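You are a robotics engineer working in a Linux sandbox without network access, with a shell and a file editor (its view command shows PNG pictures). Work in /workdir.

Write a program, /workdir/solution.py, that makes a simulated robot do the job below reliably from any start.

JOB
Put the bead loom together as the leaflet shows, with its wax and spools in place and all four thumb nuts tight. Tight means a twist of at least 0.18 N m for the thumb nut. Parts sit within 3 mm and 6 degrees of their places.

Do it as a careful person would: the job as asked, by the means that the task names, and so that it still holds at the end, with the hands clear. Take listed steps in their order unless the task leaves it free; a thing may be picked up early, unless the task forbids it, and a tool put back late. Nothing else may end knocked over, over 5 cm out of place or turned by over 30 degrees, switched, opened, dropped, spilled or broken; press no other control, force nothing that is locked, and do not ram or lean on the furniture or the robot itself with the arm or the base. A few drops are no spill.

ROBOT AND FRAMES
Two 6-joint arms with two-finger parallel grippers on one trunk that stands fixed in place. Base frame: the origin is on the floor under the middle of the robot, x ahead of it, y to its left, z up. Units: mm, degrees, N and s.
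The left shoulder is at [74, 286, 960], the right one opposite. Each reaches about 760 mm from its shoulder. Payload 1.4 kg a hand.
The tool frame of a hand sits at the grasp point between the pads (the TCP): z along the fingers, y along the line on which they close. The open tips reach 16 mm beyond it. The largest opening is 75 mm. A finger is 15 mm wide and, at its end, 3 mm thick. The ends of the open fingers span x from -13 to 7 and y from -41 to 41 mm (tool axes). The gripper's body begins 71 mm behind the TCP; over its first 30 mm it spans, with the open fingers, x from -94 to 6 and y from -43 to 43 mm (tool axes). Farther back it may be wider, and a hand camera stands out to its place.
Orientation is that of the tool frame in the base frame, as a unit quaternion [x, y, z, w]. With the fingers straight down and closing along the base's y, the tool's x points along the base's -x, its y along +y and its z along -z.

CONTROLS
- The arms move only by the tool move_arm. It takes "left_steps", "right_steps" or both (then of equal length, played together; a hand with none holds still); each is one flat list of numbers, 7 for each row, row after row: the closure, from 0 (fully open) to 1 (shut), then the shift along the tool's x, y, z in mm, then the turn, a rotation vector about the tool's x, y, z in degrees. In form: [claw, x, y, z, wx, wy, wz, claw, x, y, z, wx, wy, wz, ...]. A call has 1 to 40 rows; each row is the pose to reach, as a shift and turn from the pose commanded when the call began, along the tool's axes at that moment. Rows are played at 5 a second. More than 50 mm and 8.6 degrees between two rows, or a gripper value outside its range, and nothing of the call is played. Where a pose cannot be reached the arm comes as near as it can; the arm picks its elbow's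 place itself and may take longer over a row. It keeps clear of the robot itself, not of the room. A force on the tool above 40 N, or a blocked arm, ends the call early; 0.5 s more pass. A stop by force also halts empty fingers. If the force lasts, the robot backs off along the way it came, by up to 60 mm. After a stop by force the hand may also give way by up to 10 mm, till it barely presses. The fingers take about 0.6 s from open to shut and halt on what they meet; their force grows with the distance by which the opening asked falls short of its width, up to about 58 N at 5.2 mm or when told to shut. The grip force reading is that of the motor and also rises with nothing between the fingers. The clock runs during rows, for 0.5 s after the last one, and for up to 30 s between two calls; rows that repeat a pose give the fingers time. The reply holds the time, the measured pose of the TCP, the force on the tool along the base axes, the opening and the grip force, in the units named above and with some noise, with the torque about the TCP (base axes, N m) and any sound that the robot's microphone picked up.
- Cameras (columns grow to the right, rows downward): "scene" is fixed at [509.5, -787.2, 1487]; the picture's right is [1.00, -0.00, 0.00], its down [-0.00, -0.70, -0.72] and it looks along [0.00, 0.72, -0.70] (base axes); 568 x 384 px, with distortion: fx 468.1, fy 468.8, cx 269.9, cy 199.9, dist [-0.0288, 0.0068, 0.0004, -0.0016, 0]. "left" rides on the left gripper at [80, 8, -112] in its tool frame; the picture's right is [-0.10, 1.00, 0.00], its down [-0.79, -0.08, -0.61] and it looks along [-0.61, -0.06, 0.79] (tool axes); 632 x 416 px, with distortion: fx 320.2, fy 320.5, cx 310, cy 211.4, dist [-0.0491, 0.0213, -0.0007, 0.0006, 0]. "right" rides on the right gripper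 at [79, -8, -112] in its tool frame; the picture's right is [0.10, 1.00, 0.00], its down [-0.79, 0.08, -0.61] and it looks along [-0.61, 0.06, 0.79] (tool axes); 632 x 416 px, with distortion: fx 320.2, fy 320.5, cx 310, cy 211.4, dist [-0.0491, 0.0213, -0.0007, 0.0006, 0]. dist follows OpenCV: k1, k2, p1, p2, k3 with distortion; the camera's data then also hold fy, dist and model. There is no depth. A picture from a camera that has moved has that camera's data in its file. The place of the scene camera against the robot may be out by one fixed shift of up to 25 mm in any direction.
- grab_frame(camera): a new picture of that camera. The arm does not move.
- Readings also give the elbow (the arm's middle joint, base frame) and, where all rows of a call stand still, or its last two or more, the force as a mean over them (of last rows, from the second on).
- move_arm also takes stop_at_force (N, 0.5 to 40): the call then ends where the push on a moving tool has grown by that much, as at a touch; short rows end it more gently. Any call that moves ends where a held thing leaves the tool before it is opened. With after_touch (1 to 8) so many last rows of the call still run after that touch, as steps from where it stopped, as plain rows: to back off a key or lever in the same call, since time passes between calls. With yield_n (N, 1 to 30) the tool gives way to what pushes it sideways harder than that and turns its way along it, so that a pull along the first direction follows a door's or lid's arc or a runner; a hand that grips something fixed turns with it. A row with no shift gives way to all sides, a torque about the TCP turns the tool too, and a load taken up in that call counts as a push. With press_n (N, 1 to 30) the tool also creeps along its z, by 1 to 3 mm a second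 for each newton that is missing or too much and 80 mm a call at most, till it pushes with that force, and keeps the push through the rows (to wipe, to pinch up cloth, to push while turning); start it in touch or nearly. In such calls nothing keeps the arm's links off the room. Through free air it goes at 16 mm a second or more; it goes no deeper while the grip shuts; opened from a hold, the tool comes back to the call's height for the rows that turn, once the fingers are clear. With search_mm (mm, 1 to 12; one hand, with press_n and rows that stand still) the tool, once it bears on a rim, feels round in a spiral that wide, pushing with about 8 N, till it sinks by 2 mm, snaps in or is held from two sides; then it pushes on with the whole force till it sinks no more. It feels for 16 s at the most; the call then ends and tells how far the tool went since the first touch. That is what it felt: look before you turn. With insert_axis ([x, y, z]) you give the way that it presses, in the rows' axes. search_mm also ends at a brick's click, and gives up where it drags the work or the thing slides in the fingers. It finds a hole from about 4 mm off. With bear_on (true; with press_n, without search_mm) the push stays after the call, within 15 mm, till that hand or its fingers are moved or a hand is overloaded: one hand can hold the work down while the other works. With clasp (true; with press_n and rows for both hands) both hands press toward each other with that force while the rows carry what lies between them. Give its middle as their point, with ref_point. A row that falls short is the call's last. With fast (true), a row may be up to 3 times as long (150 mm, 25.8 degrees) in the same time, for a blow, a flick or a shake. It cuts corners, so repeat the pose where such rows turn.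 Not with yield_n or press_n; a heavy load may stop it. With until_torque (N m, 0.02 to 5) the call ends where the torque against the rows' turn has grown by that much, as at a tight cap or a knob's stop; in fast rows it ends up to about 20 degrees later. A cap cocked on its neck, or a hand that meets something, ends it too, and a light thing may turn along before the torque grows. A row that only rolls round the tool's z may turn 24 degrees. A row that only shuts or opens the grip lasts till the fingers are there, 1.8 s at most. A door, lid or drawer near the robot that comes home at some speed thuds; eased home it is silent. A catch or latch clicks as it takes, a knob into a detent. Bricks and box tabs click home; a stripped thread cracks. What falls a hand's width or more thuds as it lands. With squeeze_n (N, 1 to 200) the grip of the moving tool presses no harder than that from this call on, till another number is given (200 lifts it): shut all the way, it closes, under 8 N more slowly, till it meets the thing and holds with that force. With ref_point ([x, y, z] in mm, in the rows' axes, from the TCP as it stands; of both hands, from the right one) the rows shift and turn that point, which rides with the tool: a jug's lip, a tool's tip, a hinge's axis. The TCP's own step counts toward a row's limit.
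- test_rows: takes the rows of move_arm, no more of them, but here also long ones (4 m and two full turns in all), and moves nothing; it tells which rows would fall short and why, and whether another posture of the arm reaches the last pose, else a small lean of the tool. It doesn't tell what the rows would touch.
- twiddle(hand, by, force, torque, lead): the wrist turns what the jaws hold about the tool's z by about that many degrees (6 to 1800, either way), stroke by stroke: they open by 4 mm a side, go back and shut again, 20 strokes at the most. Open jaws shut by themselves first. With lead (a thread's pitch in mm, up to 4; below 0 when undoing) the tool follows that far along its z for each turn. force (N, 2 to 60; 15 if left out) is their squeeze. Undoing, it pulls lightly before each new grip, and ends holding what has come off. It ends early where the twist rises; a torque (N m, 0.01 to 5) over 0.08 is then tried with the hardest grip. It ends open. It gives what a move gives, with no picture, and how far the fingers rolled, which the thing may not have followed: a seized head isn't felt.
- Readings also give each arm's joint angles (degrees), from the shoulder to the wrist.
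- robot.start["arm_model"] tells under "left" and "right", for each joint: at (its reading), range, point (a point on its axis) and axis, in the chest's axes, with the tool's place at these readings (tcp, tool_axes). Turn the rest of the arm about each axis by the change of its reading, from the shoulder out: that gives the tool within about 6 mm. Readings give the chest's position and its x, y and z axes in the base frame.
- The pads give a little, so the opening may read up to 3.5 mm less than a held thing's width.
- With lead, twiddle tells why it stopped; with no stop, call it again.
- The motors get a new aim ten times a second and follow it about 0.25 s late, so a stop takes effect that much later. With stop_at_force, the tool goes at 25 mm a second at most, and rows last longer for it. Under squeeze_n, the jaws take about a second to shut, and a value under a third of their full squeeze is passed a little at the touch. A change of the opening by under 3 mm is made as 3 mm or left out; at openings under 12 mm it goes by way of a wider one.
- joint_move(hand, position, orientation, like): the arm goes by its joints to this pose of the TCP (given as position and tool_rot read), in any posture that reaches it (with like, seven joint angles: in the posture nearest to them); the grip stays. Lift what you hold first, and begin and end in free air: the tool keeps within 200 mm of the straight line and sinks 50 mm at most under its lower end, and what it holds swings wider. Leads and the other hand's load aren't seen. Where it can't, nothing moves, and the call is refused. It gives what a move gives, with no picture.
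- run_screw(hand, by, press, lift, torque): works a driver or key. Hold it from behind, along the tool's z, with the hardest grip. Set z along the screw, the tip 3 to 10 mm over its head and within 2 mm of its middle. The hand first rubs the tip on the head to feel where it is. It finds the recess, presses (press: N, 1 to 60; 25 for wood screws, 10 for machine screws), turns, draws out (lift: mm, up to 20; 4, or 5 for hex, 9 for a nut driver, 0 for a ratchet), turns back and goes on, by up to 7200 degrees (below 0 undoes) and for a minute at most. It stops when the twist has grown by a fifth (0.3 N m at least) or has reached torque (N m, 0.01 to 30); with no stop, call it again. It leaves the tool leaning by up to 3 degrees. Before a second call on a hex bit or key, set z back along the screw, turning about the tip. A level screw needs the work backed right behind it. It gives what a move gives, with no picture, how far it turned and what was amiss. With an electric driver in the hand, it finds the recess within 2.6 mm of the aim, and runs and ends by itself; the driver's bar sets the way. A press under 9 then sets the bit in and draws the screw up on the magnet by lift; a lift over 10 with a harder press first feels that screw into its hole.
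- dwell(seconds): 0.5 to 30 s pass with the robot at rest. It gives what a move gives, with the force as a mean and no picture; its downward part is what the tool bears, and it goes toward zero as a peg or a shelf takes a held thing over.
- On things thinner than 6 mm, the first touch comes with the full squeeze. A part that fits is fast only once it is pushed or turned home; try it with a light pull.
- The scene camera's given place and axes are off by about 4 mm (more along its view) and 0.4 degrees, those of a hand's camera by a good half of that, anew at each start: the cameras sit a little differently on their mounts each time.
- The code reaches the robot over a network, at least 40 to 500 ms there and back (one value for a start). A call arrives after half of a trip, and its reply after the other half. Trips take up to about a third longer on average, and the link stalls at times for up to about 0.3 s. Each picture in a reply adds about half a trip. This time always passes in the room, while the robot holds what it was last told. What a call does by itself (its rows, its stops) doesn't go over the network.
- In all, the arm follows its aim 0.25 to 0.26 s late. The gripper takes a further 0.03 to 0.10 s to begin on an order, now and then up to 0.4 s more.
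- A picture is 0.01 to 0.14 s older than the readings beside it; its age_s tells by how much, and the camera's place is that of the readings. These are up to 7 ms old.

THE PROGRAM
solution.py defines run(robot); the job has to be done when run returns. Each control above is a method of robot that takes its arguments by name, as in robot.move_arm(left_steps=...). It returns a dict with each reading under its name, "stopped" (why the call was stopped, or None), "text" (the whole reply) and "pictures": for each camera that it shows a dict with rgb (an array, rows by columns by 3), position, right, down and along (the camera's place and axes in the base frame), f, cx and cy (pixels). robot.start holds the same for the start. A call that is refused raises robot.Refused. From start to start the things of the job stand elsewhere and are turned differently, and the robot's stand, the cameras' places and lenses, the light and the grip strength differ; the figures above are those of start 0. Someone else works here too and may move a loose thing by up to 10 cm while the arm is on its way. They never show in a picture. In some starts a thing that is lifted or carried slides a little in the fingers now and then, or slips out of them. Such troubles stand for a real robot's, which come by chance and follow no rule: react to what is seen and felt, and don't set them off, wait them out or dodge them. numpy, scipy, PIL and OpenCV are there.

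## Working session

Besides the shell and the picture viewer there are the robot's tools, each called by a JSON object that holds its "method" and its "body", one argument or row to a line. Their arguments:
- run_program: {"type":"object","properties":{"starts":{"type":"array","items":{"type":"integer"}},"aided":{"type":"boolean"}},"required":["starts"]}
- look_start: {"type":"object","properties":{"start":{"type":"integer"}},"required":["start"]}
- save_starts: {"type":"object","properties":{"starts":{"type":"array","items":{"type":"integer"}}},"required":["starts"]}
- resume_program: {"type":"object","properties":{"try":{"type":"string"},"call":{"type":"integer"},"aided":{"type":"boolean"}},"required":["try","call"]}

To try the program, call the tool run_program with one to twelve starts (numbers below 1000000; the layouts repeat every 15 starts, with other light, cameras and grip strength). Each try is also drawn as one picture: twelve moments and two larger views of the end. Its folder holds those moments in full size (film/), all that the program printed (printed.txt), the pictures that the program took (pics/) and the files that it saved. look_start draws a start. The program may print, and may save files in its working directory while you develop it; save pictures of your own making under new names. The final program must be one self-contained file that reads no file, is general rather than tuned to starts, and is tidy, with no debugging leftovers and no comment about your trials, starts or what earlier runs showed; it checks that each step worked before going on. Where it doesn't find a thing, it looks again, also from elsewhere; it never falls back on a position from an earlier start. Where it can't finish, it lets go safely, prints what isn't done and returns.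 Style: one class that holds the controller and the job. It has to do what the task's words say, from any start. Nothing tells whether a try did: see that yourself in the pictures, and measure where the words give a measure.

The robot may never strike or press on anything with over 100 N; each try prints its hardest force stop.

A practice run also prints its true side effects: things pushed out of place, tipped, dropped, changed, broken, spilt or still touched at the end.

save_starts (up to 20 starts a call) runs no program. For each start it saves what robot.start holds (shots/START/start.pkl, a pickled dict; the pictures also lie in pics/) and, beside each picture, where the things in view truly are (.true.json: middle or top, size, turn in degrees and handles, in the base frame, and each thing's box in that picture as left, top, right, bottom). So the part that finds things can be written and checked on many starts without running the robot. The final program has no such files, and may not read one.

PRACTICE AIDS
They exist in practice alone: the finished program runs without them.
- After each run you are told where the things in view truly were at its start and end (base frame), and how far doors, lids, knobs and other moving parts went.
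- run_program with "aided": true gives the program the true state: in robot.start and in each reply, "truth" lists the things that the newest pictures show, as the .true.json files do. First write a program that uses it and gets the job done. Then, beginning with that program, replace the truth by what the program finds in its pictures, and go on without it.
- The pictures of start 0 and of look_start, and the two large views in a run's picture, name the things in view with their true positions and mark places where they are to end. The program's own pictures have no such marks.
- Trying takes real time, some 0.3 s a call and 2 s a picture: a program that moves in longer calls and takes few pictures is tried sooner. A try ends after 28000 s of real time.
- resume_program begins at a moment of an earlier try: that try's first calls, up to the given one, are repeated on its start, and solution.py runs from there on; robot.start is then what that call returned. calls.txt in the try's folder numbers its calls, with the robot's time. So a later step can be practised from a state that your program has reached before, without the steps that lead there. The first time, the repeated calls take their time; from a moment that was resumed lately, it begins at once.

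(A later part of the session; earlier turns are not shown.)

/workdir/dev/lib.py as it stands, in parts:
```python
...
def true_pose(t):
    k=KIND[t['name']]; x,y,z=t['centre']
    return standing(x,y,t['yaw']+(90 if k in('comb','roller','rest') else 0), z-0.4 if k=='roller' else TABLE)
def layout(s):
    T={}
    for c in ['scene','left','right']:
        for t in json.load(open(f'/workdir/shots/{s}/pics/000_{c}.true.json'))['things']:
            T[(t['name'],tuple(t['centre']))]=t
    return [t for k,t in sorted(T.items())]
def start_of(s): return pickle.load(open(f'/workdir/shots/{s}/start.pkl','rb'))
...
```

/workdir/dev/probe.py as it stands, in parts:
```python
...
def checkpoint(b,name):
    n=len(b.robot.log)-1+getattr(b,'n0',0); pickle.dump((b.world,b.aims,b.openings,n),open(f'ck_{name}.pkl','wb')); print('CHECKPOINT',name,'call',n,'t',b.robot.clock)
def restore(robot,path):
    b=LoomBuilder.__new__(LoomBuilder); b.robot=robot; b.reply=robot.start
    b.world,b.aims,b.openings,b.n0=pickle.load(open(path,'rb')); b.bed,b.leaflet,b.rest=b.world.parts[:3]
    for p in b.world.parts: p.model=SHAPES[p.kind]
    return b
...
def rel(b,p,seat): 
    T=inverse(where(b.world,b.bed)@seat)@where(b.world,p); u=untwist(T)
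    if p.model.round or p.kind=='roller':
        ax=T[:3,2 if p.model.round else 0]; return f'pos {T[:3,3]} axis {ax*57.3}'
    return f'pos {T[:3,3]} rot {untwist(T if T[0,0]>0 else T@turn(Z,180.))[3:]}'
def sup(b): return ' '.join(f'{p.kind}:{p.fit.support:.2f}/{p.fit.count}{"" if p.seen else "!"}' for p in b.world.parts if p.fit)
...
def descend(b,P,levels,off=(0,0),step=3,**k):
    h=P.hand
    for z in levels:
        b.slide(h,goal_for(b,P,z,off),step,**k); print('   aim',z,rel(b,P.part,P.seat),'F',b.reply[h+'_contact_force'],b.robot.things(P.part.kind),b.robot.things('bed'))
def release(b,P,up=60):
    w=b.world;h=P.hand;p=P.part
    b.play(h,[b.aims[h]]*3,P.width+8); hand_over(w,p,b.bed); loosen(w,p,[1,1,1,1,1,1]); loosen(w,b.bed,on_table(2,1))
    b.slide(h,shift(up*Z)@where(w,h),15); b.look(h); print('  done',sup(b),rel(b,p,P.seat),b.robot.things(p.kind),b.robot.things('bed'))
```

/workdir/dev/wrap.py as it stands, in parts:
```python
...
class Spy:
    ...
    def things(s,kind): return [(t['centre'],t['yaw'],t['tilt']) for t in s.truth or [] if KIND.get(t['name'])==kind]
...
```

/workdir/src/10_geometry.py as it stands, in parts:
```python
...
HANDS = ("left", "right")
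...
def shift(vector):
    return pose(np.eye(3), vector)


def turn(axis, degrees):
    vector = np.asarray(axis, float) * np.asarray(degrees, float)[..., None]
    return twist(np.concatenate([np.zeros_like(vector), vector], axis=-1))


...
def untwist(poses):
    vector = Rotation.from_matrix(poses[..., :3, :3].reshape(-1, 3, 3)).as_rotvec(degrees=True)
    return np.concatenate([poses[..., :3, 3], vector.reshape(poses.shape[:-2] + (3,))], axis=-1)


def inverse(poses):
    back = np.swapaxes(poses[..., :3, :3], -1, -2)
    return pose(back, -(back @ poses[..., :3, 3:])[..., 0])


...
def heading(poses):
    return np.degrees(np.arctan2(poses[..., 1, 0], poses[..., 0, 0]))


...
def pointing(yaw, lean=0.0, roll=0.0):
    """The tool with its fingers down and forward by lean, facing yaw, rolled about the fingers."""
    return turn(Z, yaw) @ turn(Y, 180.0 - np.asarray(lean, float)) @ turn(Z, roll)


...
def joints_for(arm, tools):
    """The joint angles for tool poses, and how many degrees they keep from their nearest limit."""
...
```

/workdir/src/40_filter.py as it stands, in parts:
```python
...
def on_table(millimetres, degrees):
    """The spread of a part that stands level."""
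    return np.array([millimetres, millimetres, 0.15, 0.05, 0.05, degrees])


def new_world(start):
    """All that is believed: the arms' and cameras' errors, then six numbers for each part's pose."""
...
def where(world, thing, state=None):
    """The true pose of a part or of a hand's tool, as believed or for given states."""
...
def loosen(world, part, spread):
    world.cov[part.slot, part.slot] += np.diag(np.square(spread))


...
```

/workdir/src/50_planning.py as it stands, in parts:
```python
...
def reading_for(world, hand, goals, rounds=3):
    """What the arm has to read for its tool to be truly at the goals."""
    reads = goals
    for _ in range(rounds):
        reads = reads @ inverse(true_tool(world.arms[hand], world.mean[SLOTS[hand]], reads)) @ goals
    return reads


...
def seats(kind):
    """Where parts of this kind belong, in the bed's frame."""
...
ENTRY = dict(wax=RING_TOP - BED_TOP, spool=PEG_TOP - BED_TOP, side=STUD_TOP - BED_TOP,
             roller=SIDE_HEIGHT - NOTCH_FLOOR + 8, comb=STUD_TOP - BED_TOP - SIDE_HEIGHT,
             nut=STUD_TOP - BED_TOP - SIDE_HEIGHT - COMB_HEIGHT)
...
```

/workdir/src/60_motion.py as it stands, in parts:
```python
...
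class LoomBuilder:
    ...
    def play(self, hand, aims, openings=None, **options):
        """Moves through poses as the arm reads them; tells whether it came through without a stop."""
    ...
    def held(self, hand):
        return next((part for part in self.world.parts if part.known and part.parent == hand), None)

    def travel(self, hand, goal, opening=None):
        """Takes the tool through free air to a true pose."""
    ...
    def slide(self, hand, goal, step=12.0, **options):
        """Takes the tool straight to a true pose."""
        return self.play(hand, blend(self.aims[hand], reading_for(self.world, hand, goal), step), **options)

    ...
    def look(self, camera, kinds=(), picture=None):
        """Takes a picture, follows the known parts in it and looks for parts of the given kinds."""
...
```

```bash
cd /workdir && cat src/50_planning.py src/60_motion.py
```

```text
# ------------------------------------------------------------------------------------- planning

CELL, MAP_CORNER, MAP_SHAPE = 2.0, np.array([-200.0, -1000.0]), (650, 1000)
MARGINS = (2.0, 4.0, 7.0, 14.0, 30.0)
PLATFORM = box_corners([-100, -425, 0], [164, 425, 858])


def cells(points):
    index = np.round((points[..., :2] - MAP_CORNER) / CELL).astype(int)
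    return np.clip(index[..., 0], 0, MAP_SHAPE[0] - 1), np.clip(index[..., 1], 0, MAP_SHAPE[1] - 1)


def height_maps(world, solids):
    """How high a point has to stay over each spot to keep each margin from the robot and the parts (kind, pose)."""
    hulls = [PLATFORM + np.mean([world.mean[SLOTS[hand]][BASE][:3] for hand in HANDS], axis=0)]
    for kind, at in solids:
        if kind == "leaflet":
            slope = np.tan(np.radians(LEAFLET_SLOPE))
            hulls += [carry(at, box_corners([-215, y, 0], [215, 200, min((y + 3) * slope, 270)])) for y in range(0, 136, 4)]
        else:
            hulls += [carry(at, hull) for hull in SHAPES[kind].hulls]
    heights = np.zeros(MAP_SHAPE, np.float32)
    for hull in sorted(hulls, key=lambda hull: hull[:, 2].max()):
        outline = np.round((hull[:, 1::-1] - MAP_CORNER[::-1]) / CELL * 8).astype(np.int32)
        cv2.fillConvexPoly(heights, cv2.convexHull(outline), float(hull[:, 2].max()), shift=3)
    discs = [cv2.getStructuringElement(cv2.MORPH_ELLIPSE, (2 * int(margin / CELL) + 1,) * 2) for margin in MARGINS]
    return np.array([np.maximum(cv2.dilate(heights, disc) + 0.7 * margin, TABLE + 1) for disc, margin in zip(discs, MARGINS)])


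def skin(low, high, spacing):
    """Points on the faces of a box."""
    axes = [np.linspace(a, b, 2 + int((b - a) / spacing)) for a, b in zip(low, high)]
    grid = np.stack(np.meshgrid(*axes), axis=-1).reshape(-1, 3)
    return grid[(np.isclose(grid, low) | np.isclose(grid, high)).any(axis=1)]


def hand_points(opening):
    """Points all over the fingers, the gripper's body, the wrist and the camera, in the tool frame."""
    points = [skin([-94, -44, -101], [6, 44, -71], 9), skin([72, -20, -130], [94, 20, -106], 12),
              skin([-10, -6, -135], [72, 6, -120], 12)]
    points += [ring(np.array([-44.0, 0, z]), Z, 33, 16)[0] for z in range(-110, -240, -14)]
    for z in np.r_[16:-5:-4, -10:-72:-7]:
        back, thickness = (np.interp(-z, -FINGER[:, 0], FINGER[:, i]) for i in (1, 2))
        outline = skin([back, 0, -1], [FINGER_FRONT, thickness, 1], 7)
        outline = np.unique(outline * [1, 1, 0], axis=0) + [0, opening / 2, z]
        points += [outline, outline * [1, -1, 1]]
    return np.vstack(points)


def part_points(kind):
    corners = SHAPES[kind].corners
    return skin(corners.min(axis=0), corners.max(axis=0), 7)


def room(maps, poses, points):
    """For each pose, how many of the margins all the points keep."""
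    kept = []
    for some in np.array_split(poses, 1 + len(poses) // 300):
        placed = carry(some, points)
        rows, columns = cells(placed)
        kept.append(sum((placed[..., 2] > layer[rows, columns]).all(axis=-1).astype(int) for layer in maps))
    return np.concatenate(kept)


def reading_for(world, hand, goals, rounds=3):
    """What the arm has to read for its tool to be truly at the goals."""
    reads = goals
    for _ in range(rounds):
        reads = reads @ inverse(true_tool(world.arms[hand], world.mean[SLOTS[hand]], reads)) @ goals
    return reads


def effort(world, hand, maps, tools, points, lift):
    """How hard it is to come down by lift to each tool pose: infinite if out of reach or in the way of things."""
    arm, flat = world.arms[hand], tools.reshape(-1, 4, 4)
    costs = np.full(len(flat), np.inf)
    near = np.flatnonzero(joints_for(arm, flat)[1] > -25)
    if len(near):
        reads = reading_for(world, hand, flat[near], 1)
        slack = np.minimum(joints_for(arm, reads)[1], joints_for(arm, shift(lift * Z) @ reads)[1])
        near, slack = near[slack > 2], slack[slack > 2]
        if len(near):
            costs[near] = np.array([np.inf, 4, 1.2, 0.3, 0, 0])[room(maps, flat[near], points)] + 8 / slack
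    return costs.reshape(tools.shape[:-2])


def grips_for(kind):
    """The ways to hold a part (tool poses in its frame) with their costs, and its width between the pads."""
    width, top, depths, offsets = {
        "wax": (32.0, 20.0, (11.5,), (0,)), "spool": (27.0, 39.3, (20.0,), (0,)), "nut": (26.0, NUT_HEIGHT, (12.0,), (0,)),
        "side": (18.3, SIDE_HEIGHT, (24.0,), (0, -20, 20, -40, 40)), "comb": (22.0, COMB_HEIGHT, (8.8,), (0, -14, 14, -28, 28)),
        "roller": (26.0, 13.0, (22.0,), (0, -10, 10, -20, 20))}[kind]
    poses, costs = [], []
    for lean in (-20, -10, 0, 8, 14, 20, 26, 32, 38, 44, 50, 55):
        tool = pointing(0, lean)
        for depth in depths:
            for offset in offsets:
                sunk = -carry(tool, [[FINGER_FRONT - 0.5, 0, 16], [-7, 0, 16]])[:, 2].min()
                pad = carry(tool, [-3, 0, 16 - min(depth / 2, 8)])
                poses.append(shift([offset - pad[0], 0, top - depth + sunk]) @ tool)
                costs.append((lean / 35) ** 2 + (offset / 30) ** 2)
    return Record(poses=np.array(poses), costs=np.array(costs), width=width)


def same_as(kind):
    """The turns that leave a part looking the same."""
    if SHAPES[kind].round:
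        return turn(Z, np.arange(0, 360, 12.0))
    flips = turn(Z, [0.0, 180.0])
    return (flips[:, None] @ turn(X, np.arange(-40, 41, 10.0))).reshape(-1, 4, 4) if kind == "roller" else flips


def approaches(kind):
    """The ways to meet a part: as it is held, or askew so that the closing fingers set it straight; and their costs."""
    alike = same_as(kind)
    if kind == "side":
        angles = np.array([0.0, 8, -8, 16, -16, 23, -23, 30, -30])
        askew = shift(32 * Z) @ turn(X, angles) @ shift(-32 * Z)
        return (alike[:, None] @ askew).reshape(-1, 4, 4), np.tile((angles / 10) ** 2, len(alike))
    return alike, np.zeros(len(alike))


def seats(kind):
    """Where parts of this kind belong, in the bed's frame."""
    both, sides_top = (-1, 1), BED_TOP + SIDE_HEIGHT
    return {"wax": [standing(0, 0, 0, BED_TOP)], "spool": [standing(i * PEG_X, 0, 0, BED_TOP) for i in both],
            "side": [standing(0, j * STUD_Y, 0, BED_TOP) for j in both],
            "roller": [standing(i * NOTCH_X, 0, 90, BED_TOP + NOTCH_FLOOR + AXLE_RADIUS) for i in both],
            "comb": [standing(i * STUD_X, 0, 90, sides_top) for i in both],
            "nut": [standing(i * STUD_X, j * STUD_Y, 0, sides_top + COMB_HEIGHT) for i in both for j in both]}[kind]


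# How far above its seat a part first meets what guides it there.
ENTRY = dict(wax=RING_TOP - BED_TOP, spool=PEG_TOP - BED_TOP, side=STUD_TOP - BED_TOP,
             roller=SIDE_HEIGHT - NOTCH_FLOOR + 8, comb=STUD_TOP - BED_TOP - SIDE_HEIGHT,
             nut=STUD_TOP - BED_TOP - SIDE_HEIGHT - COMB_HEIGHT)


def joint_path(arm, corners, step, turn_step):
    """Tool poses along straight lines in joint space, no farther apart than the steps."""
    path = []
    for first, last in zip(corners, corners[1:]):
        fine = forward(arm, np.linspace(first, last, 9))[0]
        ways = untwist(inverse(fine[:-1]) @ fine[1:])
        count = 8 * max(np.linalg.norm(ways[:, :3], axis=1).max() / step, np.linalg.norm(ways[:, 3:], axis=1).max() / turn_step)
        path.append(forward(arm, np.linspace(first, last, 2 + int(count))[1:])[0])
    return np.concatenate(path)


def route(world, hand, maps, points, start, goal):
    """The corners (joint angles) of a short and clear way between two poses as the arm reads them, or None."""
    arm, draws = world.arms[hand], np.random.default_rng(0)
    first, last = joints_for(arm, np.array([start, goal]))[0]
    ups = [np.array([0, -raised, 0, 0, 0, 0]) for raised in (0.0, 8.0, 18.0, 32.0)]
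    ways = [[first, first + up, last + down, last] for up in ups for down in ups]
    for _ in range(40):
        tuck = draws.normal([0, -20, 15, 0, 0, 0], [4, 12, 20, 15, 10, 10])
        ways.append([first, first + ups[1], first + tuck, last + tuck, last + ups[1], last])
    best, lowest = None, np.inf
    for number, corners in enumerate(ways):
        corners = [corner for corner, before in zip(corners, [None] + corners) if before is None or np.abs(corner - before).max() > 1e-6]
        if len(corners) < 2:
            return [first, last]
        if number >= len(ups) ** 2 and lowest < 60:
            break
        inner = np.array(corners[1:-1]).reshape(-1, 6)
        if ((inner < arm.limits[:, 0] + 2) | (inner > arm.limits[:, 1] - 2)).any():
            continue
        path = joint_path(arm, corners, 12.0, 4.0)
        if len(path) * 0.15 < lowest:
            kept = room(maps, true_tool(arm, world.mean[SLOTS[hand]], path), points)
            cost = len(path) * 0.15 + np.array([np.inf, 40, 12, 4, 1, 0])[kept].sum()
            if cost < lowest:
                best, lowest = corners, cost
    return best


# ---------------------------------------------------------------------------------------- robot

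class Setback(Exception):
    """A step didn't go as planned; it may be tried again."""


class LoomBuilder:
    """Holds the controller and the job."""

    def __init__(self, robot):
        self.robot, self.reply = robot, robot.start
        self.world = new_world(robot.start)
        self.aims = dict(self.world.read)
        self.openings = dict.fromkeys(HANDS, FULL_OPENING)
        self.bed, self.leaflet, self.rest = self.world.parts[:3]

    # ------------------------------------------------------------------------------------ moving

    def play(self, hand, aims, openings=None, **options):
        """Moves through poses as the arm reads them; tells whether it came through without a stop."""
        aims = np.array(aims).reshape(-1, 4, 4)
        openings = np.broadcast_to(self.openings[hand] if openings is None else openings, len(aims))
        while len(aims):
            rows = np.c_[1 - openings / FULL_OPENING, untwist(inverse(self.aims[hand]) @ aims)][:40]
            count = np.argmax(np.append(np.linalg.norm(rows[:, 4:], axis=1) > 165, True))
            self.reply = self.robot.move_arm(**{hand + "_steps": rows[:count].ravel().tolist()}, **options)
            note_readings(self.world, self.reply)
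            self.aims[hand], self.openings[hand] = aims[count - 1], openings[count - 1]
            if self.reply["stopped"] or "out of reach" in self.reply["text"]:
                self.aims[hand] = self.world.read[hand]
                return False
            aims, openings = aims[count:], openings[count:]
        return True

    def solids(self, but=()):
        """The known parts that stand still, as (kind, pose)."""
        return [(part.kind, where(self.world, part)) for part in self.world.parts
                if part.known and part.parent not in HANDS and not any(part is other for other in but)]

    def held(self, hand):
        return next((part for part in self.world.parts if part.known and part.parent == hand), None)

    def travel(self, hand, goal, opening=None):
        """Takes the tool through free air to a true pose."""
        world, load = self.world, self.held(hand)
        opening = self.openings[hand] if opening is None else opening
        points = hand_points(max(opening, world.opening[hand]))
        if load:
            points = np.vstack([points, carry(inverse(where(world, hand)) @ where(world, load), part_points(load.kind))])
        corners = route(world, hand, height_maps(world, self.solids()), points, self.aims[hand], reading_for(world, hand, goal))
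        if corners is None:
            raise Setback("there is no clear way for the hand")
        legs = [joint_path(world.arms[hand], leg, 42.0, 8.0) for leg in zip(corners, corners[1:])]
        if not self.play(hand, np.concatenate([np.concatenate([leg, leg[-1:]]) for leg in legs])[:-1], opening):
            raise Setback("the arm was stopped on its way")

    def slide(self, hand, goal, step=12.0, **options):
        """Takes the tool straight to a true pose."""
        return self.play(hand, blend(self.aims[hand], reading_for(self.world, hand, goal), step), **options)

    def stance(self, hand, swivel, radius, height, lean):
        """A pose over the table, swivelled outwards from straight ahead; it leans more if the wrist needs that."""
        arm, yaw = self.world.arms[hand], swivel if hand == "left" else -swivel
        tools = standing(*arm.base[:2], yaw, height) @ shift(radius * X) @ pointing(0, lean + np.arange(0, 60, 2.0))
        return tools[np.argmax(joints_for(arm, reading_for(self.world, hand, tools))[1] > 3)]

    def park(self, hand):
        goal = self.stance(hand, 45, 250, 1000, 0)
        if np.linalg.norm(goal[:3, 3] - where(self.world, hand)[:3, 3]) > 40:
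            self.travel(hand, goal)

    # ------------------------------------------------------------------------------------ seeing

    def look(self, camera, kinds=(), picture=None):
        """Takes a picture, follows the known parts in it and looks for parts of the given kinds."""
        picture = picture or self.robot.grab_frame(camera=camera)["pictures"][camera]
        view = prepare(self.world, picture, camera)
        if camera in self.world.unmounted and not self.held(camera) and fit_fingers(self.world, view, camera):
            self.world.unmounted.remove(camera)
        follow_parts(self.world, view)
        discover(self.world, view, kinds)
        return view
```

```bash
cd /workdir && cat dev/probe.py dev/e5.py dev/wrap.py dev/build.sh dev/lib.py
```

```text
import os
SHAKE=np.array([.5,.5,-.6,1,1,1])
def survey(b):
    for c in ('scene','left','right'): b.look(c,[k for k in COUNTS if k!='roller' and (c!='scene' or not SHAPES[k].round)],b.robot.start['pictures'][c])
    for h,o in (('left','right'),('right','left')):
        b.park(o)
        for sw in ((-40,0,35) if h=='right' else (10,-20,-45)):
            b.travel(h,b.stance(h,sw,290,975,-4),8.0); b.look(h,[k for k in COUNTS if k!='roller'])
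    for p,j in zip([p for p in b.world.parts if p.kind=='roller'],(-1,1)):
        if b.rest.known: set_part(b.world,p,b.rest,shift([0,j*REST_AXLE_X,REST_AXLE_HEIGHT]),[3,.7,.5,0,.3,.5])
    print([(p.kind,where(b.world,p)[:2,3].round(1)) for p in b.world.parts if p.known])
def checkpoint(b,name):
    n=len(b.robot.log)-1+getattr(b,'n0',0); pickle.dump((b.world,b.aims,b.openings,n),open(f'ck_{name}.pkl','wb')); print('CHECKPOINT',name,'call',n,'t',b.robot.clock)
def restore(robot,path):
    b=LoomBuilder.__new__(LoomBuilder); b.robot=robot; b.reply=robot.start
    b.world,b.aims,b.openings,b.n0=pickle.load(open(path,'rb')); b.bed,b.leaflet,b.rest=b.world.parts[:3]
    for p in b.world.parts: p.model=SHAPES[p.kind]
    return b
def plan(b,kind,hands=HANDS,only=None,seat_only=None,leans=None):
    w=b.world; maps=height_maps(w,b.solids()); G=grips_for(kind); S=same_as(kind); SP,pen=approaches(kind); best=None
    if leans is not None: G.costs=G.costs+np.array([0 if min(abs(np.degrees(np.arctan2(g[0,2],-g[2,2]))-l) for l in leans)<1 else 99 for g in G.poses])
    done=[p.base for p in w.parts if p.kind==kind and p.parent is b.bed]
    for h in hands:
        puts=[(seat,effort(w,h,maps,where(w,b.bed)@seat@S[:,None]@G.poses,hand_points(G.width+7),ENTRY[kind]+8)) for i,seat in enumerate(seats(kind)) if not any(np.linalg.norm(d[:2,3]-seat[:2,3])<10 for d in done) and seat_only in (None,i)]
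        for p in w.parts:
            if p.kind!=kind or not p.known or p.parent is b.bed or (only and p is not only): continue
            take=effort(w,h,maps,where(w,p)@SP[:,None]@G.poses,hand_points(G.width+16),25)+pen[:,None]
            for seat,put in puts:
                c=take.min(0)+put.min(0)+G.costs; g=np.argmin(c)
                if best is None or c[g]<best.cost: best=Record(cost=c[g],hand=h,part=p,take=SP[take[:,g].argmin()]@G.poses[g],seat=seat,put=S[put[:,g].argmin()]@G.poses[g],grip=G.poses[g],width=G.width)
    print('PLAN',kind,best.hand,'cost %.1f'%best.cost,'lean %.0f'%tilt(best.grip),best.grip[:3,3],'seat',best.seat[:3,3]); return best
def settle(b,h,goal,amp=1.0):
    A=b.world.arms[h]; T=reading_for(b.world,h,goal); q=joints_for(A,T)[0]
    b.play(h,np.concatenate([blend(b.aims[h],T,12),forward(A,q+amp*np.repeat([1,-.8,.6,-.45,.3,-.15,0],1)[:,None]*SHAKE)[0]]))
def rel(b,p,seat): 
    T=inverse(where(b.world,b.bed)@seat)@where(b.world,p); u=untwist(T)
    if p.model.round or p.kind=='roller':
        ax=T[:3,2 if p.model.round else 0]; return f'pos {T[:3,3]} axis {ax*57.3}'
    return f'pos {T[:3,3]} rot {untwist(T if T[0,0]>0 else T@turn(Z,180.))[3:]}'
def sup(b): return ' '.join(f'{p.kind}:{p.fit.support:.2f}/{p.fit.count}{"" if p.seen else "!"}' for p in b.world.parts if p.fit)
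def pick(b,P,squeeze=25,extra=16):
    w=b.world;h=P.hand;p=P.part; b.park([o for o in HANDS if o!=h][0])
    up=max(45,p.model.body[3]+25)
    b.travel(h,shift(up*Z)@where(w,p)@P.take,P.width+extra); b.look(h,[p.kind]); print('  hover',sup(b))
    b.slide(h,shift((up-15)*Z)@where(w,p)@P.take); b.look(h,[p.kind])
    b.slide(h,where(w,p)@P.take,8); print('  at grasp err',untwist(inverse(where(w,p)@P.take)@where(w,h)))
    b.play(h,[b.aims[h]],0.,squeeze_n=squeeze); print('  width',w.opening[h],'force',b.reply[h+'_grasp_force'],b.robot.things(p.kind))
    loosen(w,p,[2,2,.2,.2,.2,1.5]); b.look(h); hand_over(w,p,h); print('  closed',sup(b),'in tool',untwist(inverse(P.take)@inverse(p.base)))
    loosen(w,p,[.3,.3,.3,.7,.7,.7]); b.slide(h,shift(up*Z)@where(w,h)); b.look(h); print('  lifted',sup(b),'in tool',untwist(inverse(P.take)@inverse(p.base@twist(w.mean[p.slot]))),b.robot.things(p.kind))
def goal_for(b,P,up,off=(0,0)):
    w=b.world; p=P.part; inhand=inverse(where(w,P.hand))@where(w,p); S=same_as(p.kind)
    if p.model.round: S=turn(Z,np.arange(0,360,1.))
    if p.kind=='roller': S=(turn(Z,[0.,180.])[:,None]@turn(X,np.arange(-90,90,1.))).reshape(-1,4,4)
    c=S@inverse(inhand); k=np.argmax(np.einsum('nij,ij->n',c[:,:3,:3],P.put[:3,:3]))
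    return shift(up*Z)@where(w,b.bed)@P.seat@shift([*off,0])@c[k]
def hover(b,P,off=(0,0)):
    h=P.hand; e=ENTRY[P.part.kind]
    b.travel(h,goal_for(b,P,e+30)); loosen(b.world,b.bed,on_table(1,.3)); b.look(h); print('  over',sup(b),rel(b,P.part,P.seat))
    settle(b,h,goal_for(b,P,e+8,off)); b.look(h); print('  near',sup(b),rel(b,P.part,P.seat))
def descend(b,P,levels,off=(0,0),step=3,**k):
    h=P.hand
    for z in levels:
        b.slide(h,goal_for(b,P,z,off),step,**k); print('   aim',z,rel(b,P.part,P.seat),'F',b.reply[h+'_contact_force'],b.robot.things(P.part.kind),b.robot.things('bed'))
def release(b,P,up=60):
    w=b.world;h=P.hand;p=P.part
    b.play(h,[b.aims[h]]*3,P.width+8); hand_over(w,p,b.bed); loosen(w,p,[1,1,1,1,1,1]); loosen(w,b.bed,on_table(2,1))
    b.slide(h,shift(up*Z)@where(w,h),15); b.look(h); print('  done',sup(b),rel(b,p,P.seat),b.robot.things(p.kind),b.robot.things('bed'))
def main(robot):
    b=restore(robot,'/workdir/runs/008_start13/ck_end.pkl')
    for i,kind in enumerate(['side','roller','roller','comb','comb']):
        P=plan(b,kind,['right']); pick(b,P,40 if kind=='side' else 25); hover(b,P); checkpoint(b,kind+str(i)); e=ENTRY[kind]
        descend(b,P,[e+2,e-3,e-8]+([e-20,20] if kind=='side' else [12,6] if kind=='roller' else [])+[0,-2])
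        release(b,P)
    checkpoint(b,'nuts')
    P=plan(b,'nut',['right'],leans=[0]); pick(b,P,25); hover(b,P); pickle.dump(P,open('P.pkl','wb')); checkpoint(b,'nut')
    e=ENTRY['nut']; descend(b,P,[e+2,e-1,e-4,e-8]); b.look('right')
    for i in range(3):
        r=robot.twiddle(hand='right',by=720,force=15,lead=1.0,torque=0.25); note_readings(b.world,r); print(r['text'],robot.things('nut'),robot.things('bed')); b.look('right')


import pickle, time, traceback
np.set_printoptions(linewidth=200, suppress=True, precision=2)
KIND={'loom bed':'bed','thread wax':'wax','warp spool':'spool','loom side':'side','warp roller':'roller','comb bar':'comb','thumb nut':'nut','roller rest':'rest','leaflet':'leaflet'}
class Spy:
    def __init__(s, robot):
        s.robot=robot; s.start=robot.start; s.Refused=robot.Refused; s.log=[('start',{},robot.start)]; s.truth=robot.start.get('truth'); s.clock=0
    def __getattr__(s, name):
        f=getattr(s.robot,name)
        def call(**k):
            r=f(**k); s.log.append((name,k,r)); s.truth=r.get('truth') or s.truth; s.clock=r.get('clock',s.clock)
            n=note(r)
            if name!='grab_frame' and (n or r.get('stopped')): print(f'      [{len(s.log)-1}] {name}',r.get('stopped'),n)
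            return r
        return call
    def things(s,kind): return [(t['centre'],t['yaw'],t['tilt']) for t in s.truth or [] if KIND.get(t['name'])==kind]
def note(r):
    return [l for l in r['text'].split('\n') if l.strip() and not l.startswith(('left_','right_','chest','clock')) and 'joints allow' not in l]
def run(robot):
    spy=Spy(robot)
    try: main(spy)
    except Exception: traceback.print_exc(file=__import__('sys').stdout)
    finally: pickle.dump(spy.log,open('log.pkl','wb'))
#!/bin/bash
# build.sh probe.py : sources + spy + probe -> solution.py
cd /workdir; cat src/*.py dev/wrap.py "$@" > solution.py; python3 -m py_compile solution.py && echo built
import glob,pickle,json,sys,time
exec(compile(''.join(open(f).read() for f in sorted(glob.glob('/workdir/src/*.py'))),'/workdir/solution.py','exec'))
np.set_printoptions(linewidth=200,suppress=True,precision=2)
KIND={'loom bed':'bed','thread wax':'wax','warp spool':'spool','loom side':'side','warp roller':'roller','comb bar':'comb','thumb nut':'nut','roller rest':'rest','leaflet':'leaflet'}
def true_pose(t):
    k=KIND[t['name']]; x,y,z=t['centre']
    return standing(x,y,t['yaw']+(90 if k in('comb','roller','rest') else 0), z-0.4 if k=='roller' else TABLE)
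def layout(s):
    T={}
    for c in ['scene','left','right']:
        for t in json.load(open(f'/workdir/shots/{s}/pics/000_{c}.true.json'))['things']:
            T[(t['name'],tuple(t['centre']))]=t
    return [t for k,t in sorted(T.items())]
def start_of(s): return pickle.load(open(f'/workdir/shots/{s}/start.pkl','rb'))
def overlay(world,view,k=2):
    im=cv2.resize(view.rgb[:,:,::-1],None,fx=k,fy=k,interpolation=cv2.INTER_CUBIC)
    back=inverse(camera_pose(world,view.camera)); S=[(p.model,back@where(world,p)) for p in world.parts if p.known]
    for p in world.parts:
        if not p.known: continue
        _,px,_=visible_edges(view,p.model,back@where(world,p),S)
        for u in px: cv2.circle(im,tuple(np.round(((u+.5)*k-.5)*16).astype(int)),14,(0,255,0) if p.seen else (255,0,255),-1,cv2.LINE_AA,4)
        if len(px): cv2.putText(im,p.kind+(' %.2f'%p.fit.support if p.fit else ''),tuple((px.min(0)*k).astype(int)),0,.45,(0,0,0),1,cv2.LINE_AA)
    return im
def sheet(ims,cols,sc=1,name='/workdir/v/a.png'):
    ims=[cv2.resize(i,None,fx=sc,fy=sc,interpolation=cv2.INTER_AREA) for i in ims]
    H=max(i.shape[0] for i in ims);W=max(i.shape[1] for i in ims)
    ims=[cv2.copyMakeBorder(i,0,H-i.shape[0],0,W-i.shape[1],0) for i in ims]
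    while len(ims)%cols: ims.append(ims[0]*0)
    cv2.imwrite(name,np.vstack([np.hstack(ims[i:i+cols]) for i in range(0,len(ims),cols)]))
def compare(world,truth):
    """errors of known parts against the truth, after aligning on all matched parts"""
    T=[(KIND[t['name']],true_pose(t),t) for t in truth if t['name'] in KIND]; pairs=[]; extra=[]
    for p in world.parts:
        if not p.known: continue
        P=where(world,p)
        if p.kind=='leaflet': continue
        c=[(np.linalg.norm(B[:2,3]-P[:2,3]),i) for i,(k,B,t) in enumerate(T) if k==p.kind]
        if c and min(c)[0]<45: pairs.append((p,P,T[min(c)[1]][1],min(c)[1]))
        else: extra.append((p.kind,P[:2,3].round()))
    a=np.array([complex(*P[:2,3]) for _,P,_,_ in pairs]); b=np.array([complex(*B[:2,3]) for _,_,B,_ in pairs])
    if len(a)>1:
        r=np.sum((b-b.mean())*np.conj(a-a.mean())); r/=abs(r); e=np.abs((a-a.mean())*r+b.mean()-b)
    else: e=np.zeros(len(a))
    miss=[k for i,(k,B,t) in enumerate(T) if i not in [q[3] for q in pairs] and k!='leaflet']
    return ' '.join(f'{p.kind}:{x:.1f}' for (p,*_),x in zip(pairs,e))+f' | missing {miss} extra {extra}'
```

```bash
cd /workdir && sed -n '/CHECKPOINT nuts/,$p' runs/009_start13/printed.txt | cut -c1-400; tail -30 runs/009_start13/calls.txt | cut -c1-200; ls runs runs/009_start13 runs/009_start13/pics | tail -50
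```

```text
CHECKPOINT nuts call 213 t 292.1
PLAN nut right cost 1.9 lean 0 [-3.   0.  20.6] seat [ 80.  -50.   75.3]
  hover bed:0.70/166 side:0.78/189 side:0.60/12 comb:0.69/186 roller:0.75/43 spool:0.70/145 wax:0.70/41 nut:0.69/84 nut:0.82/28
  at grasp err [-0.34 -1.03 -1.99  0.4   0.13 -0.05]
  width 25.9 force 23.7 [([241.0, -224.0, 748.0], -4.0, 0), ([209.0, -410.0, 748.0], 148.0, 0), ([217.0, -278.0, 748.0], 119.0, 0), ([240.0, -147.0, 749.0], -103.0, 0)]
  closed bed:0.72/169 rest:0.70/19 side:0.78/246 comb:0.77/113 roller:0.60/19 nut:0.60/69 nut:0.76/45 in tool [ 0.26  0.1  -0.06  0.26  0.24 -0.06]
  lifted bed:0.68/193 rest:0.80/41 side:0.75/261 comb:0.72/181 roller:0.59/67 spool:0.71/128 wax:0.73/35 nut:0.70/68 nut:0.83/28 in tool [ 0.45 -0.08  0.02  0.07 -0.7  -0.1 ] [([241.0, -224.0, 748.0], -4.0, 0), ([209.0, -410.0, 748.0], 148.0, 0), ([217.0, -278.0, 748.0], 119.0, 0), ([239.0, -148.0, 791.0], -103.0, 0)]
  over bed:0.66/284 leaflet:0.86/44 side:0.76/290 side:0.73/208 comb:0.68/85 comb:0.67/225 roller:0.56/136 spool:0.72/118 spool:0.66/125 wax:0.63/110 nut:0.63/68 nut:0.67/59 pos [-1.35 -1.27 41.32] axis [-0.31  0.24 57.3 ]
  near bed:0.68/257 leaflet:0.86/42 side:0.74/307 side:0.69/199 comb:0.72/83 comb:0.73/150 roller:0.55/140 spool:0.75/125 spool:0.64/133 wax:0.64/117 nut:0.67/68 nut:0.67/62 pos [-0.38 -0.02 20.52] axis [-0.05  0.33 57.3 ]
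CHECKPOINT nut call 226 t 311.8
   aim 14.7 pos [-0.33  0.28 15.83] axis [-0.13  0.   57.3 ] F [0.2, 0.8, 1.2] [([241.0, -224.0, 748.0], -4.0, 0), ([209.0, -410.0, 748.0], 148.0, 0), ([217.0, -278.0, 748.0], 119.0, 0), ([310.0, -289.0, 840.0], 130.0, 1)] [([360.0, -210.0, 784.0], -90.0, 0)]
   aim 11.7 pos [-1.07  0.08 12.62] axis [-0.02 -0.03 57.3 ] F [0.7, 0.2, 0.2] [([241.0, -224.0, 748.0], -4.0, 0), ([209.0, -410.0, 748.0], 148.0, 0), ([217.0, -278.0, 748.0], 119.0, 0), ([310.0, -289.0, 836.0], 130.0, 1)] [([360.0, -210.0, 784.0], -90.0, 0)]
   aim 8.7 pos [-0.2   0.31 11.25] axis [-0.16 -0.11 57.3 ] F [-0.7, -0.4, 1.7] [([241.0, -224.0, 748.0], -4.0, 0), ([209.0, -410.0, 748.0], 148.0, 0), ([217.0, -278.0, 748.0], 119.0, 0), ([311.0, -289.0, 835.0], 130.0, 1)] [([360.0, -210.0, 784.0], -90.0, 0)]
   aim 4.699999999999999 pos [-0.23 -0.02  6.72] axis [-0.37 -0.05 57.3 ] F [0.7, -0.8, 3.3] [([241.0, -224.0, 748.0], -4.0, 0), ([209.0, -410.0, 748.0], 148.0, 0), ([217.0, -278.0, 748.0], 119.0, 0), ([310.0, -290.0, 830.0], 132.0, 0)] [([360.0, -210.0, 784.0], -90.0, 0)]
      [131] twiddle None ['fingers rolled: 63.0', 'strokes: 4']
clock: 388.7
left_position: [230.1, 479.3, 994.6]
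left_tool_rot: [-0.4, 0.916, -0.014, -0.021]
left_contact_force: [1.4, 0.7, 1.0]
left_mean force: [1.59, 0.59, 0.3]
left_wrist_torque: [0.01, -0.02, 0.05]
left_grip_width: 9.0
left_grasp_force: 0.0
left_joint angles: [-46.9, 6.7, 0.0, 94.7, 81.4, 89.5, 0.3]
left_elbow: [95.1, 337.1, 1221.9]
right_position: [306.1, -292.1, 829.8]
right_tool_rot: [0.885, 0.464, -0.021, -0.01]
right_contact_force: [0.2, 0.5, -0.5]
right_mean force: [0.36, 0.55, 0.18]
right_wrist_torque: [-0.03, -0.04, 0.0]
right_grip_width: 74.9
right_grasp_force: 0.1
right_joint angles: [-7.0, 2.8, 0.0, 138.2, 41.6, 90.4, 117.6]
right_elbow: [93.0, -304.0, 1224.0]
chest position: [0.1, -0.1, 960.1]
chest axes: [[1.0, 0.0, 0.0], [0.0, 1.0, 0.0], [0.0, 0.0, 1.0]]
fingers rolled: 63.0
strokes: 4 [([241.0, -224.0, 748.0], -4.0, 0), ([209.0, -410.0, 748.0], 148.0, 0), ([217.0, -278.0, 748.0], 119.0, 0), ([310.0, -290.0, 830.0], 74.0, 0)] [([360.0, -210.0, 784.0], -90.0, 0)]
      [133] twiddle the grip shut on nothing ['fingers rolled: 0.0', 'strokes: 0', 'stopped: the grip shut on nothing']
clock: 437.8
left_position: [230.5, 479.4, 994.5]
left_tool_rot: [-0.4, 0.916, -0.014, -0.021]
left_contact_force: [0.0, 0.3, 0.6]
left_mean force: [0.22, 0.13, -0.17]
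left_wrist_torque: [0.04, 0.01, 0.01]
left_grip_width: 9.0
left_grasp_force: 0.1
left_joint angles: [-46.8, 6.7, 0.0, 94.7, 81.3, 89.5, 0.3]
left_elbow: [95.1, 337.1, 1221.9]
right_position: [293.0, -303.2, 827.1]
right_tool_rot: [0.891, 0.452, -0.043, -0.007]
right_contact_force: [-1.2, 0.0, -0.1]
right_mean force: [-0.66, 0.36, 0.25]
right_wrist_torque: [-0.01, 0.08, 0.01]
right_grip_width: 0.0
right_grasp_force: 24.1
right_joint angles: [-8.8, 2.1, 0.0, 139.4, 43.0, 92.2, 117.4]
right_elbow: [89.0, -305.1, 1223.9]
chest position: [0.1, -0.1, 960.1]
chest axes: [[1.0, 0.0, 0.0], [0.0, 1.0, 0.0], [0.0, 0.0, 1.0]]
fingers rolled: 0.0
strokes: 0
stopped: the grip shut on nothing [([241.0, -224.0, 748.0], -4.0, 0), ([209.0, -410.0, 748.0], 148.0, 0), ([217.0, -278.0, 748.0], 119.0, 0), ([310.0, -290.0, 830.0], 82.0, 0)] [([360.0, -210.0, 784.0], -90.0, 0)]
      [135] twiddle the jaws are shut, and hold nothing ['fingers rolled: 0.0', 'strokes: 0', 'stopped: the jaws are shut, and hold nothing']
clock: 440.3
left_position: [230.5, 479.4, 994.5]
left_tool_rot: [-0.4, 0.916, -0.014, -0.021]
left_contact_force: [0.1, 0.7, -0.1]
left_mean force: [0.24, 0.13, -0.09]
left_wrist_torque: [0.02, 0.0, 0.0]
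left_grip_width: 9.0
left_grasp_force: 0.0
left_joint angles: [-46.8, 6.7, 0.0, 94.7, 81.3, 89.5, 0.3]
left_elbow: [95.1, 337.1, 1221.9]
right_position: [293.0, -303.2, 827.1]
right_tool_rot: [0.891, 0.452, -0.043, -0.007]
right_contact_force: [-0.7, 0.6, 0.5]
right_mean force: [-0.7, 0.24, 0.55]
right_wrist_torque: [-0.01, 0.07, 0.03]
right_grip_width: 0.0
right_grasp_force: 24.3
right_joint angles: [-8.8, 2.1, 0.0, 139.4, 43.0, 92.2, 117.4]
right_elbow: [89.0, -305.1, 1223.9]
chest position: [0.1, -0.1, 960.1]
chest axes: [[1.0, 0.0, 0.0], [0.0, 1.0, 0.0], [0.0, 0.0, 1.0]]
fingers rolled: 0.0
strokes: 0
stopped: the jaws are shut, and hold nothing [([241.0, -224.0, 748.0], -4.0, 0), ([209.0, -410.0, 748.0], 148.0, 0), ([217.0, -278.0, 748.0], 119.0, 0), ([310.0, -290.0, 830.0], 82.0, 0)] [([360.0, -210.0, 784.0], -90.0, 0)]
208 286.6 s move_arm
209 288.4 s move_arm
210 289.1 s move_arm
211 290.5 s move_arm
212 292.1 s move_arm
213 292.2 s grab_frame
214 297.0 s move_arm
215 297.1 s grab_frame
216 298.5 s move_arm
217 298.5 s grab_frame
218 300.3 s move_arm
219 301.9 s move_arm
220 301.9 s grab_frame
221 303.6 s move_arm
222 303.7 s grab_frame
223 308.9 s move_arm
224 309.0 s grab_frame
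225 311.8 s move_arm
226 311.9 s grab_frame
227 313.5 s move_arm
228 314.3 s move_arm
229 315.1 s move_arm
230 316.1 s move_arm
231 316.1 s grab_frame
232 388.7 s twiddle
233 388.8 s grab_frame
234 437.8 s twiddle
235 437.9 s grab_frame
236 440.3 s twiddle
237 440.3 s grab_frame
201_right.json
201_right.png
204_right.json
204_right.png
206_right.json
206_right.png
209_right.json
209_right.png
211_right.json
211_right.png
213_right.json
213_right.png
215_right.json
215_right.png
224_right.json
224_right.png
226_right.json
226_right.png
228_right.json
228_right.png
232_right.json
232_right.png
234_right.json
234_right.png
236_right.json
236_right.png
238_right.json
238_right.png
247_right.json
247_right.png
249_right.json
249_right.png
251_right.json
251_right.png
254_right.json
254_right.png
256_right.json
256_right.png
259_right.json
259_right.png
261_right.json
261_right.png
266_right.json
266_right.png
269_right.json
269_right.png
272_right.json
272_right.png
274_right.json
274_right.png
```

View /workdir/start0/pics/000_scene.png

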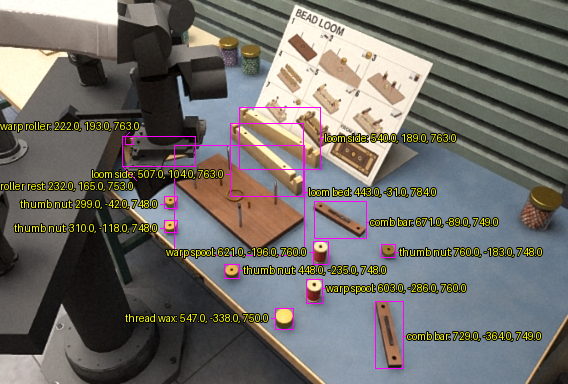

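```bash
cd /workdir && cat > dev/n0.py <<'EOF'
from lib import *
# turning range about each stud for several leans
for s in range(15):
    st=start_of(s); w=new_world(st); T=layout(s)
    bed=[true_pose(t) for t in T if t['name']=='loom bed'][0]
    out=[]
    for seat in seats('nut'):
        o=[]
        for h in HANDS:
            r=[]
            for lean in (0,10,20):
                ang=np.arange(0,360,4.)
                tools=bed@seat@turn(Z,ang)@shift([0,0,24])@pointing(0,lean)
                ok=joints_for(w.arms[h],reading_for(w,h,tools,1))[1]>4
                ok&=tools[:,0,3]>0
                best=cur=0
                for v in np.r_[ok,ok]:
                    cur=cur+1 if v else 0; best=max(best,cur)
                r.append(min(best,90)*4)
            o.append(r)
        out.append(f'{(bed@seat)[:2,3].round()} L{o[0]} R{o[1]}')
    print(s,bed[:2,3],heading(bed).round()); print('   '+'\n   '.join(out))
print(w.arms['right'].limits, w.arms['right'].wrist)
EOF
cd dev && python3 n0.py
```

```text
0 [443. -31.] -47.0
   [352.  -7.] L[240, 232, 220] R[236, 228, 220]
   [425.  62.] L[240, 232, 224] R[28, 44, 180]
   [ 461. -124.] L[0, 0, 0] R[240, 232, 224]
   [534. -55.] L[0, 0, 0] R[4, 0, 124]
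1 [460. 240.] -90.0
   [410. 320.] L[240, 232, 220] R[0, 0, 0]
   [510. 320.] L[236, 228, 220] R[0, 0, 0]
   [410. 160.] L[240, 228, 220] R[0, 0, 0]
   [510. 160.] L[236, 232, 220] R[0, 0, 0]
2 [453. -17.] -41.0
   [360.  -2.] L[236, 228, 220] R[240, 232, 224]
   [425.  73.] L[240, 232, 220] R[20, 0, 156]
   [ 481. -107.] L[0, 0, 0] R[240, 232, 224]
   [546. -32.] L[0, 0, 0] R[0, 0, 24]
3 [462.  23.] 132.0
   [553.  -3.] L[0, 0, 0] R[0, 0, 0]
   [478. -70.] L[0, 0, 0] R[88, 232, 220]
   [446. 116.] L[240, 232, 224] R[0, 0, 0]
   [371.  49.] L[240, 232, 220] R[236, 228, 220]
4 [404.  -9.] 128.0
   [493. -41.] L[0, 0, 56] R[40, 232, 200]
   [ 414. -103.] L[0, 0, 116] R[240, 232, 220]
   [394.  85.] L[240, 232, 220] R[36, 232, 192]
   [315.  23.] L[240, 232, 220] R[236, 228, 220]
5 [ 470. -133.] -102.0
   [438. -44.] L[32, 228, 188] R[236, 228, 220]
   [536. -65.] L[0, 0, 0] R[8, 0, 132]
   [ 404. -201.] L[0, 0, 0] R[240, 232, 224]
   [ 502. -222.] L[0, 0, 0] R[236, 228, 220]
6 [465. 147.] 90.0
   [515.  67.] L[32, 232, 184] R[0, 0, 0]
   [415.  67.] L[240, 232, 220] R[32, 228, 188]
   [515. 227.] L[236, 232, 220] R[0, 0, 0]
   [415. 227.] L[240, 232, 224] R[0, 0, 0]
7 [454.  33.] 100.0
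   [517. -37.] L[0, 0, 0] R[12, 0, 144]
   [419. -54.] L[40, 228, 200] R[240, 232, 224]
   [489. 120.] L[240, 232, 224] R[0, 0, 0]
   [391. 103.] L[240, 232, 220] R[20, 0, 156]
8 [460. 140.] -90.0
   [410. 220.] L[240, 232, 220] R[0, 0, 0]
   [510. 220.] L[236, 228, 220] R[0, 0, 0]
   [410.  60.] L[236, 228, 220] R[44, 228, 204]
   [510.  60.] L[36, 232, 188] R[0, 0, 0]
9 [397. 186.] -93.0
   [351. 269.] L[244, 232, 220] R[0, 0, 0]
   [451. 263.] L[240, 228, 220] R[0, 0, 0]
   [343. 109.] L[240, 232, 220] R[52, 228, 212]
   [443. 103.] L[240, 232, 224] R[0, 0, 12]
10 [423.  48.] -46.0
   [331.  71.] L[240, 232, 224] R[236, 228, 220]
   [403. 140.] L[240, 232, 220] R[0, 0, 0]
   [443. -44.] L[28, 0, 172] R[236, 228, 220]
   [515.  25.] L[4, 0, 128] R[0, 0, 0]
11 [410. -10.] -90.0
   [360.  70.] L[240, 232, 220] R[92, 232, 220]
   [460.  70.] L[236, 228, 220] R[0, 0, 84]
   [360. -90.] L[60, 232, 216] R[240, 232, 220]
   [460. -90.] L[0, 0, 0] R[240, 232, 224]
12 [452.  73.] -91.0
   [403. 154.] L[244, 228, 220] R[0, 0, 0]
   [503. 152.] L[236, 228, 220] R[0, 0, 0]
   [401.  -6.] L[240, 232, 220] R[236, 228, 220]
   [501.  -8.] L[0, 0, 108] R[8, 0, 140]
13 [ 360. -210.] -90.0
   [ 310. -130.] L[52, 232, 208] R[244, 232, 220]
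   [ 410. -130.] L[0, 0, 36] R[240, 228, 220]
   [ 310. -290.] L[0, 0, 0] R[244, 236, 220]
   [ 410. -290.] L[0, 0, 0] R[244, 232, 220]
14 [455.  70.] -81.0
   [393. 141.] L[240, 232, 220] R[0, 0, 48]
   [492. 157.] L[240, 232, 224] R[0, 0, 0]
   [418. -17.] L[84, 228, 220] R[236, 228, 220]
   [517.  -1.] L[0, 0, 76] R[0, 0, 80]
[[-148.  173.]
 [ -88.  118.]
 [   2.  175.]
 [ -88.   88.]
 [   2.  178.]
 [-118.  118.]] [ -43.97    0.   -166.29]
```

```bash
cd /workdir && cat > dev/e6.py <<'EOF'
def nutinfo(b):
    t=[t for t in b.robot.truth if t['name']=='thumb nut' and t['centre'][2]>800]
    return [(x['centre'],x['yaw'],x['tilt']) for x in t], b.robot.things('bed')
def main(robot):
    b=restore(robot,'/workdir/runs/009_start13/ck_nut.pkl'); w=b.world; h='right'
    P=pickle.load(open('/workdir/runs/009_start13/P.pkl','rb')); P.part=b.held(h); p=P.part
    e=ENTRY['nut']; descend(b,P,[e+2,e-1,e-4,e-8,e-12]); b.look(h)
    print([t for t in robot.truth if t['name']=='thumb nut'])
    release(b,P,30); checkpoint(b,'placed')
    for k in range(14):
        N=where(w,p); c=(where(w,b.bed)@P.seat)[:3,3].copy(); c[2]=N[2,3]
        ang=np.arange(360,-360,-2.); tools=shift(c+[0,0,16.6-8+16])@turn(Z,ang)@pointing(0,0)
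        ok=joints_for(w.arms[h],reading_for(w,h,tools))[1]>6
        i0=np.flatnonzero(ok[1:]&~ok[:-1])[0]+1; i1=i0+np.argmin(ok[i0:])
        T=tools[i0:i1]
        if k==0: b.travel(h,shift(25*Z)@T[0],36.); b.slide(h,T[0],6)
        else: b.play(h,reading_for(w,h,np.concatenate([T[::-4],T[:1],T[:1]])),36.)
        b.look(h); print(k,'start',sup(b),rel(b,p,P.seat),'tool err',untwist(inverse(T[0])@where(w,h)))
        b.play(h,[b.aims[h]],0.,squeeze_n=15); print('   grip',w.opening[h],b.reply[h+'_grasp_force'],nutinfo(b))
        for j,part in enumerate(np.array_split(T[4::4],3)):
            r=b.play(h,reading_for(w,h,part),until_torque=0.2)
            print('    turned to %.0f'%heading(where(w,h)),'F',b.reply[h+'_contact_force'],'T',b.reply[h+'_wrist_torque'],'off',where(w,h)[:3,3]-T[0][:3,3],nutinfo(b))
            if not r: break
        b.play(h,[b.aims[h]]*3,36.); loosen(w,p,[.3,.3,1,.3,.3,.1]); loosen(w,b.bed,on_table(1,.5)); b.look(h)
        checkpoint(b,'s%d'%k)
        if not r: break
EOF
dev/build.sh dev/probe.py dev/e6.py
```

```text
built
```

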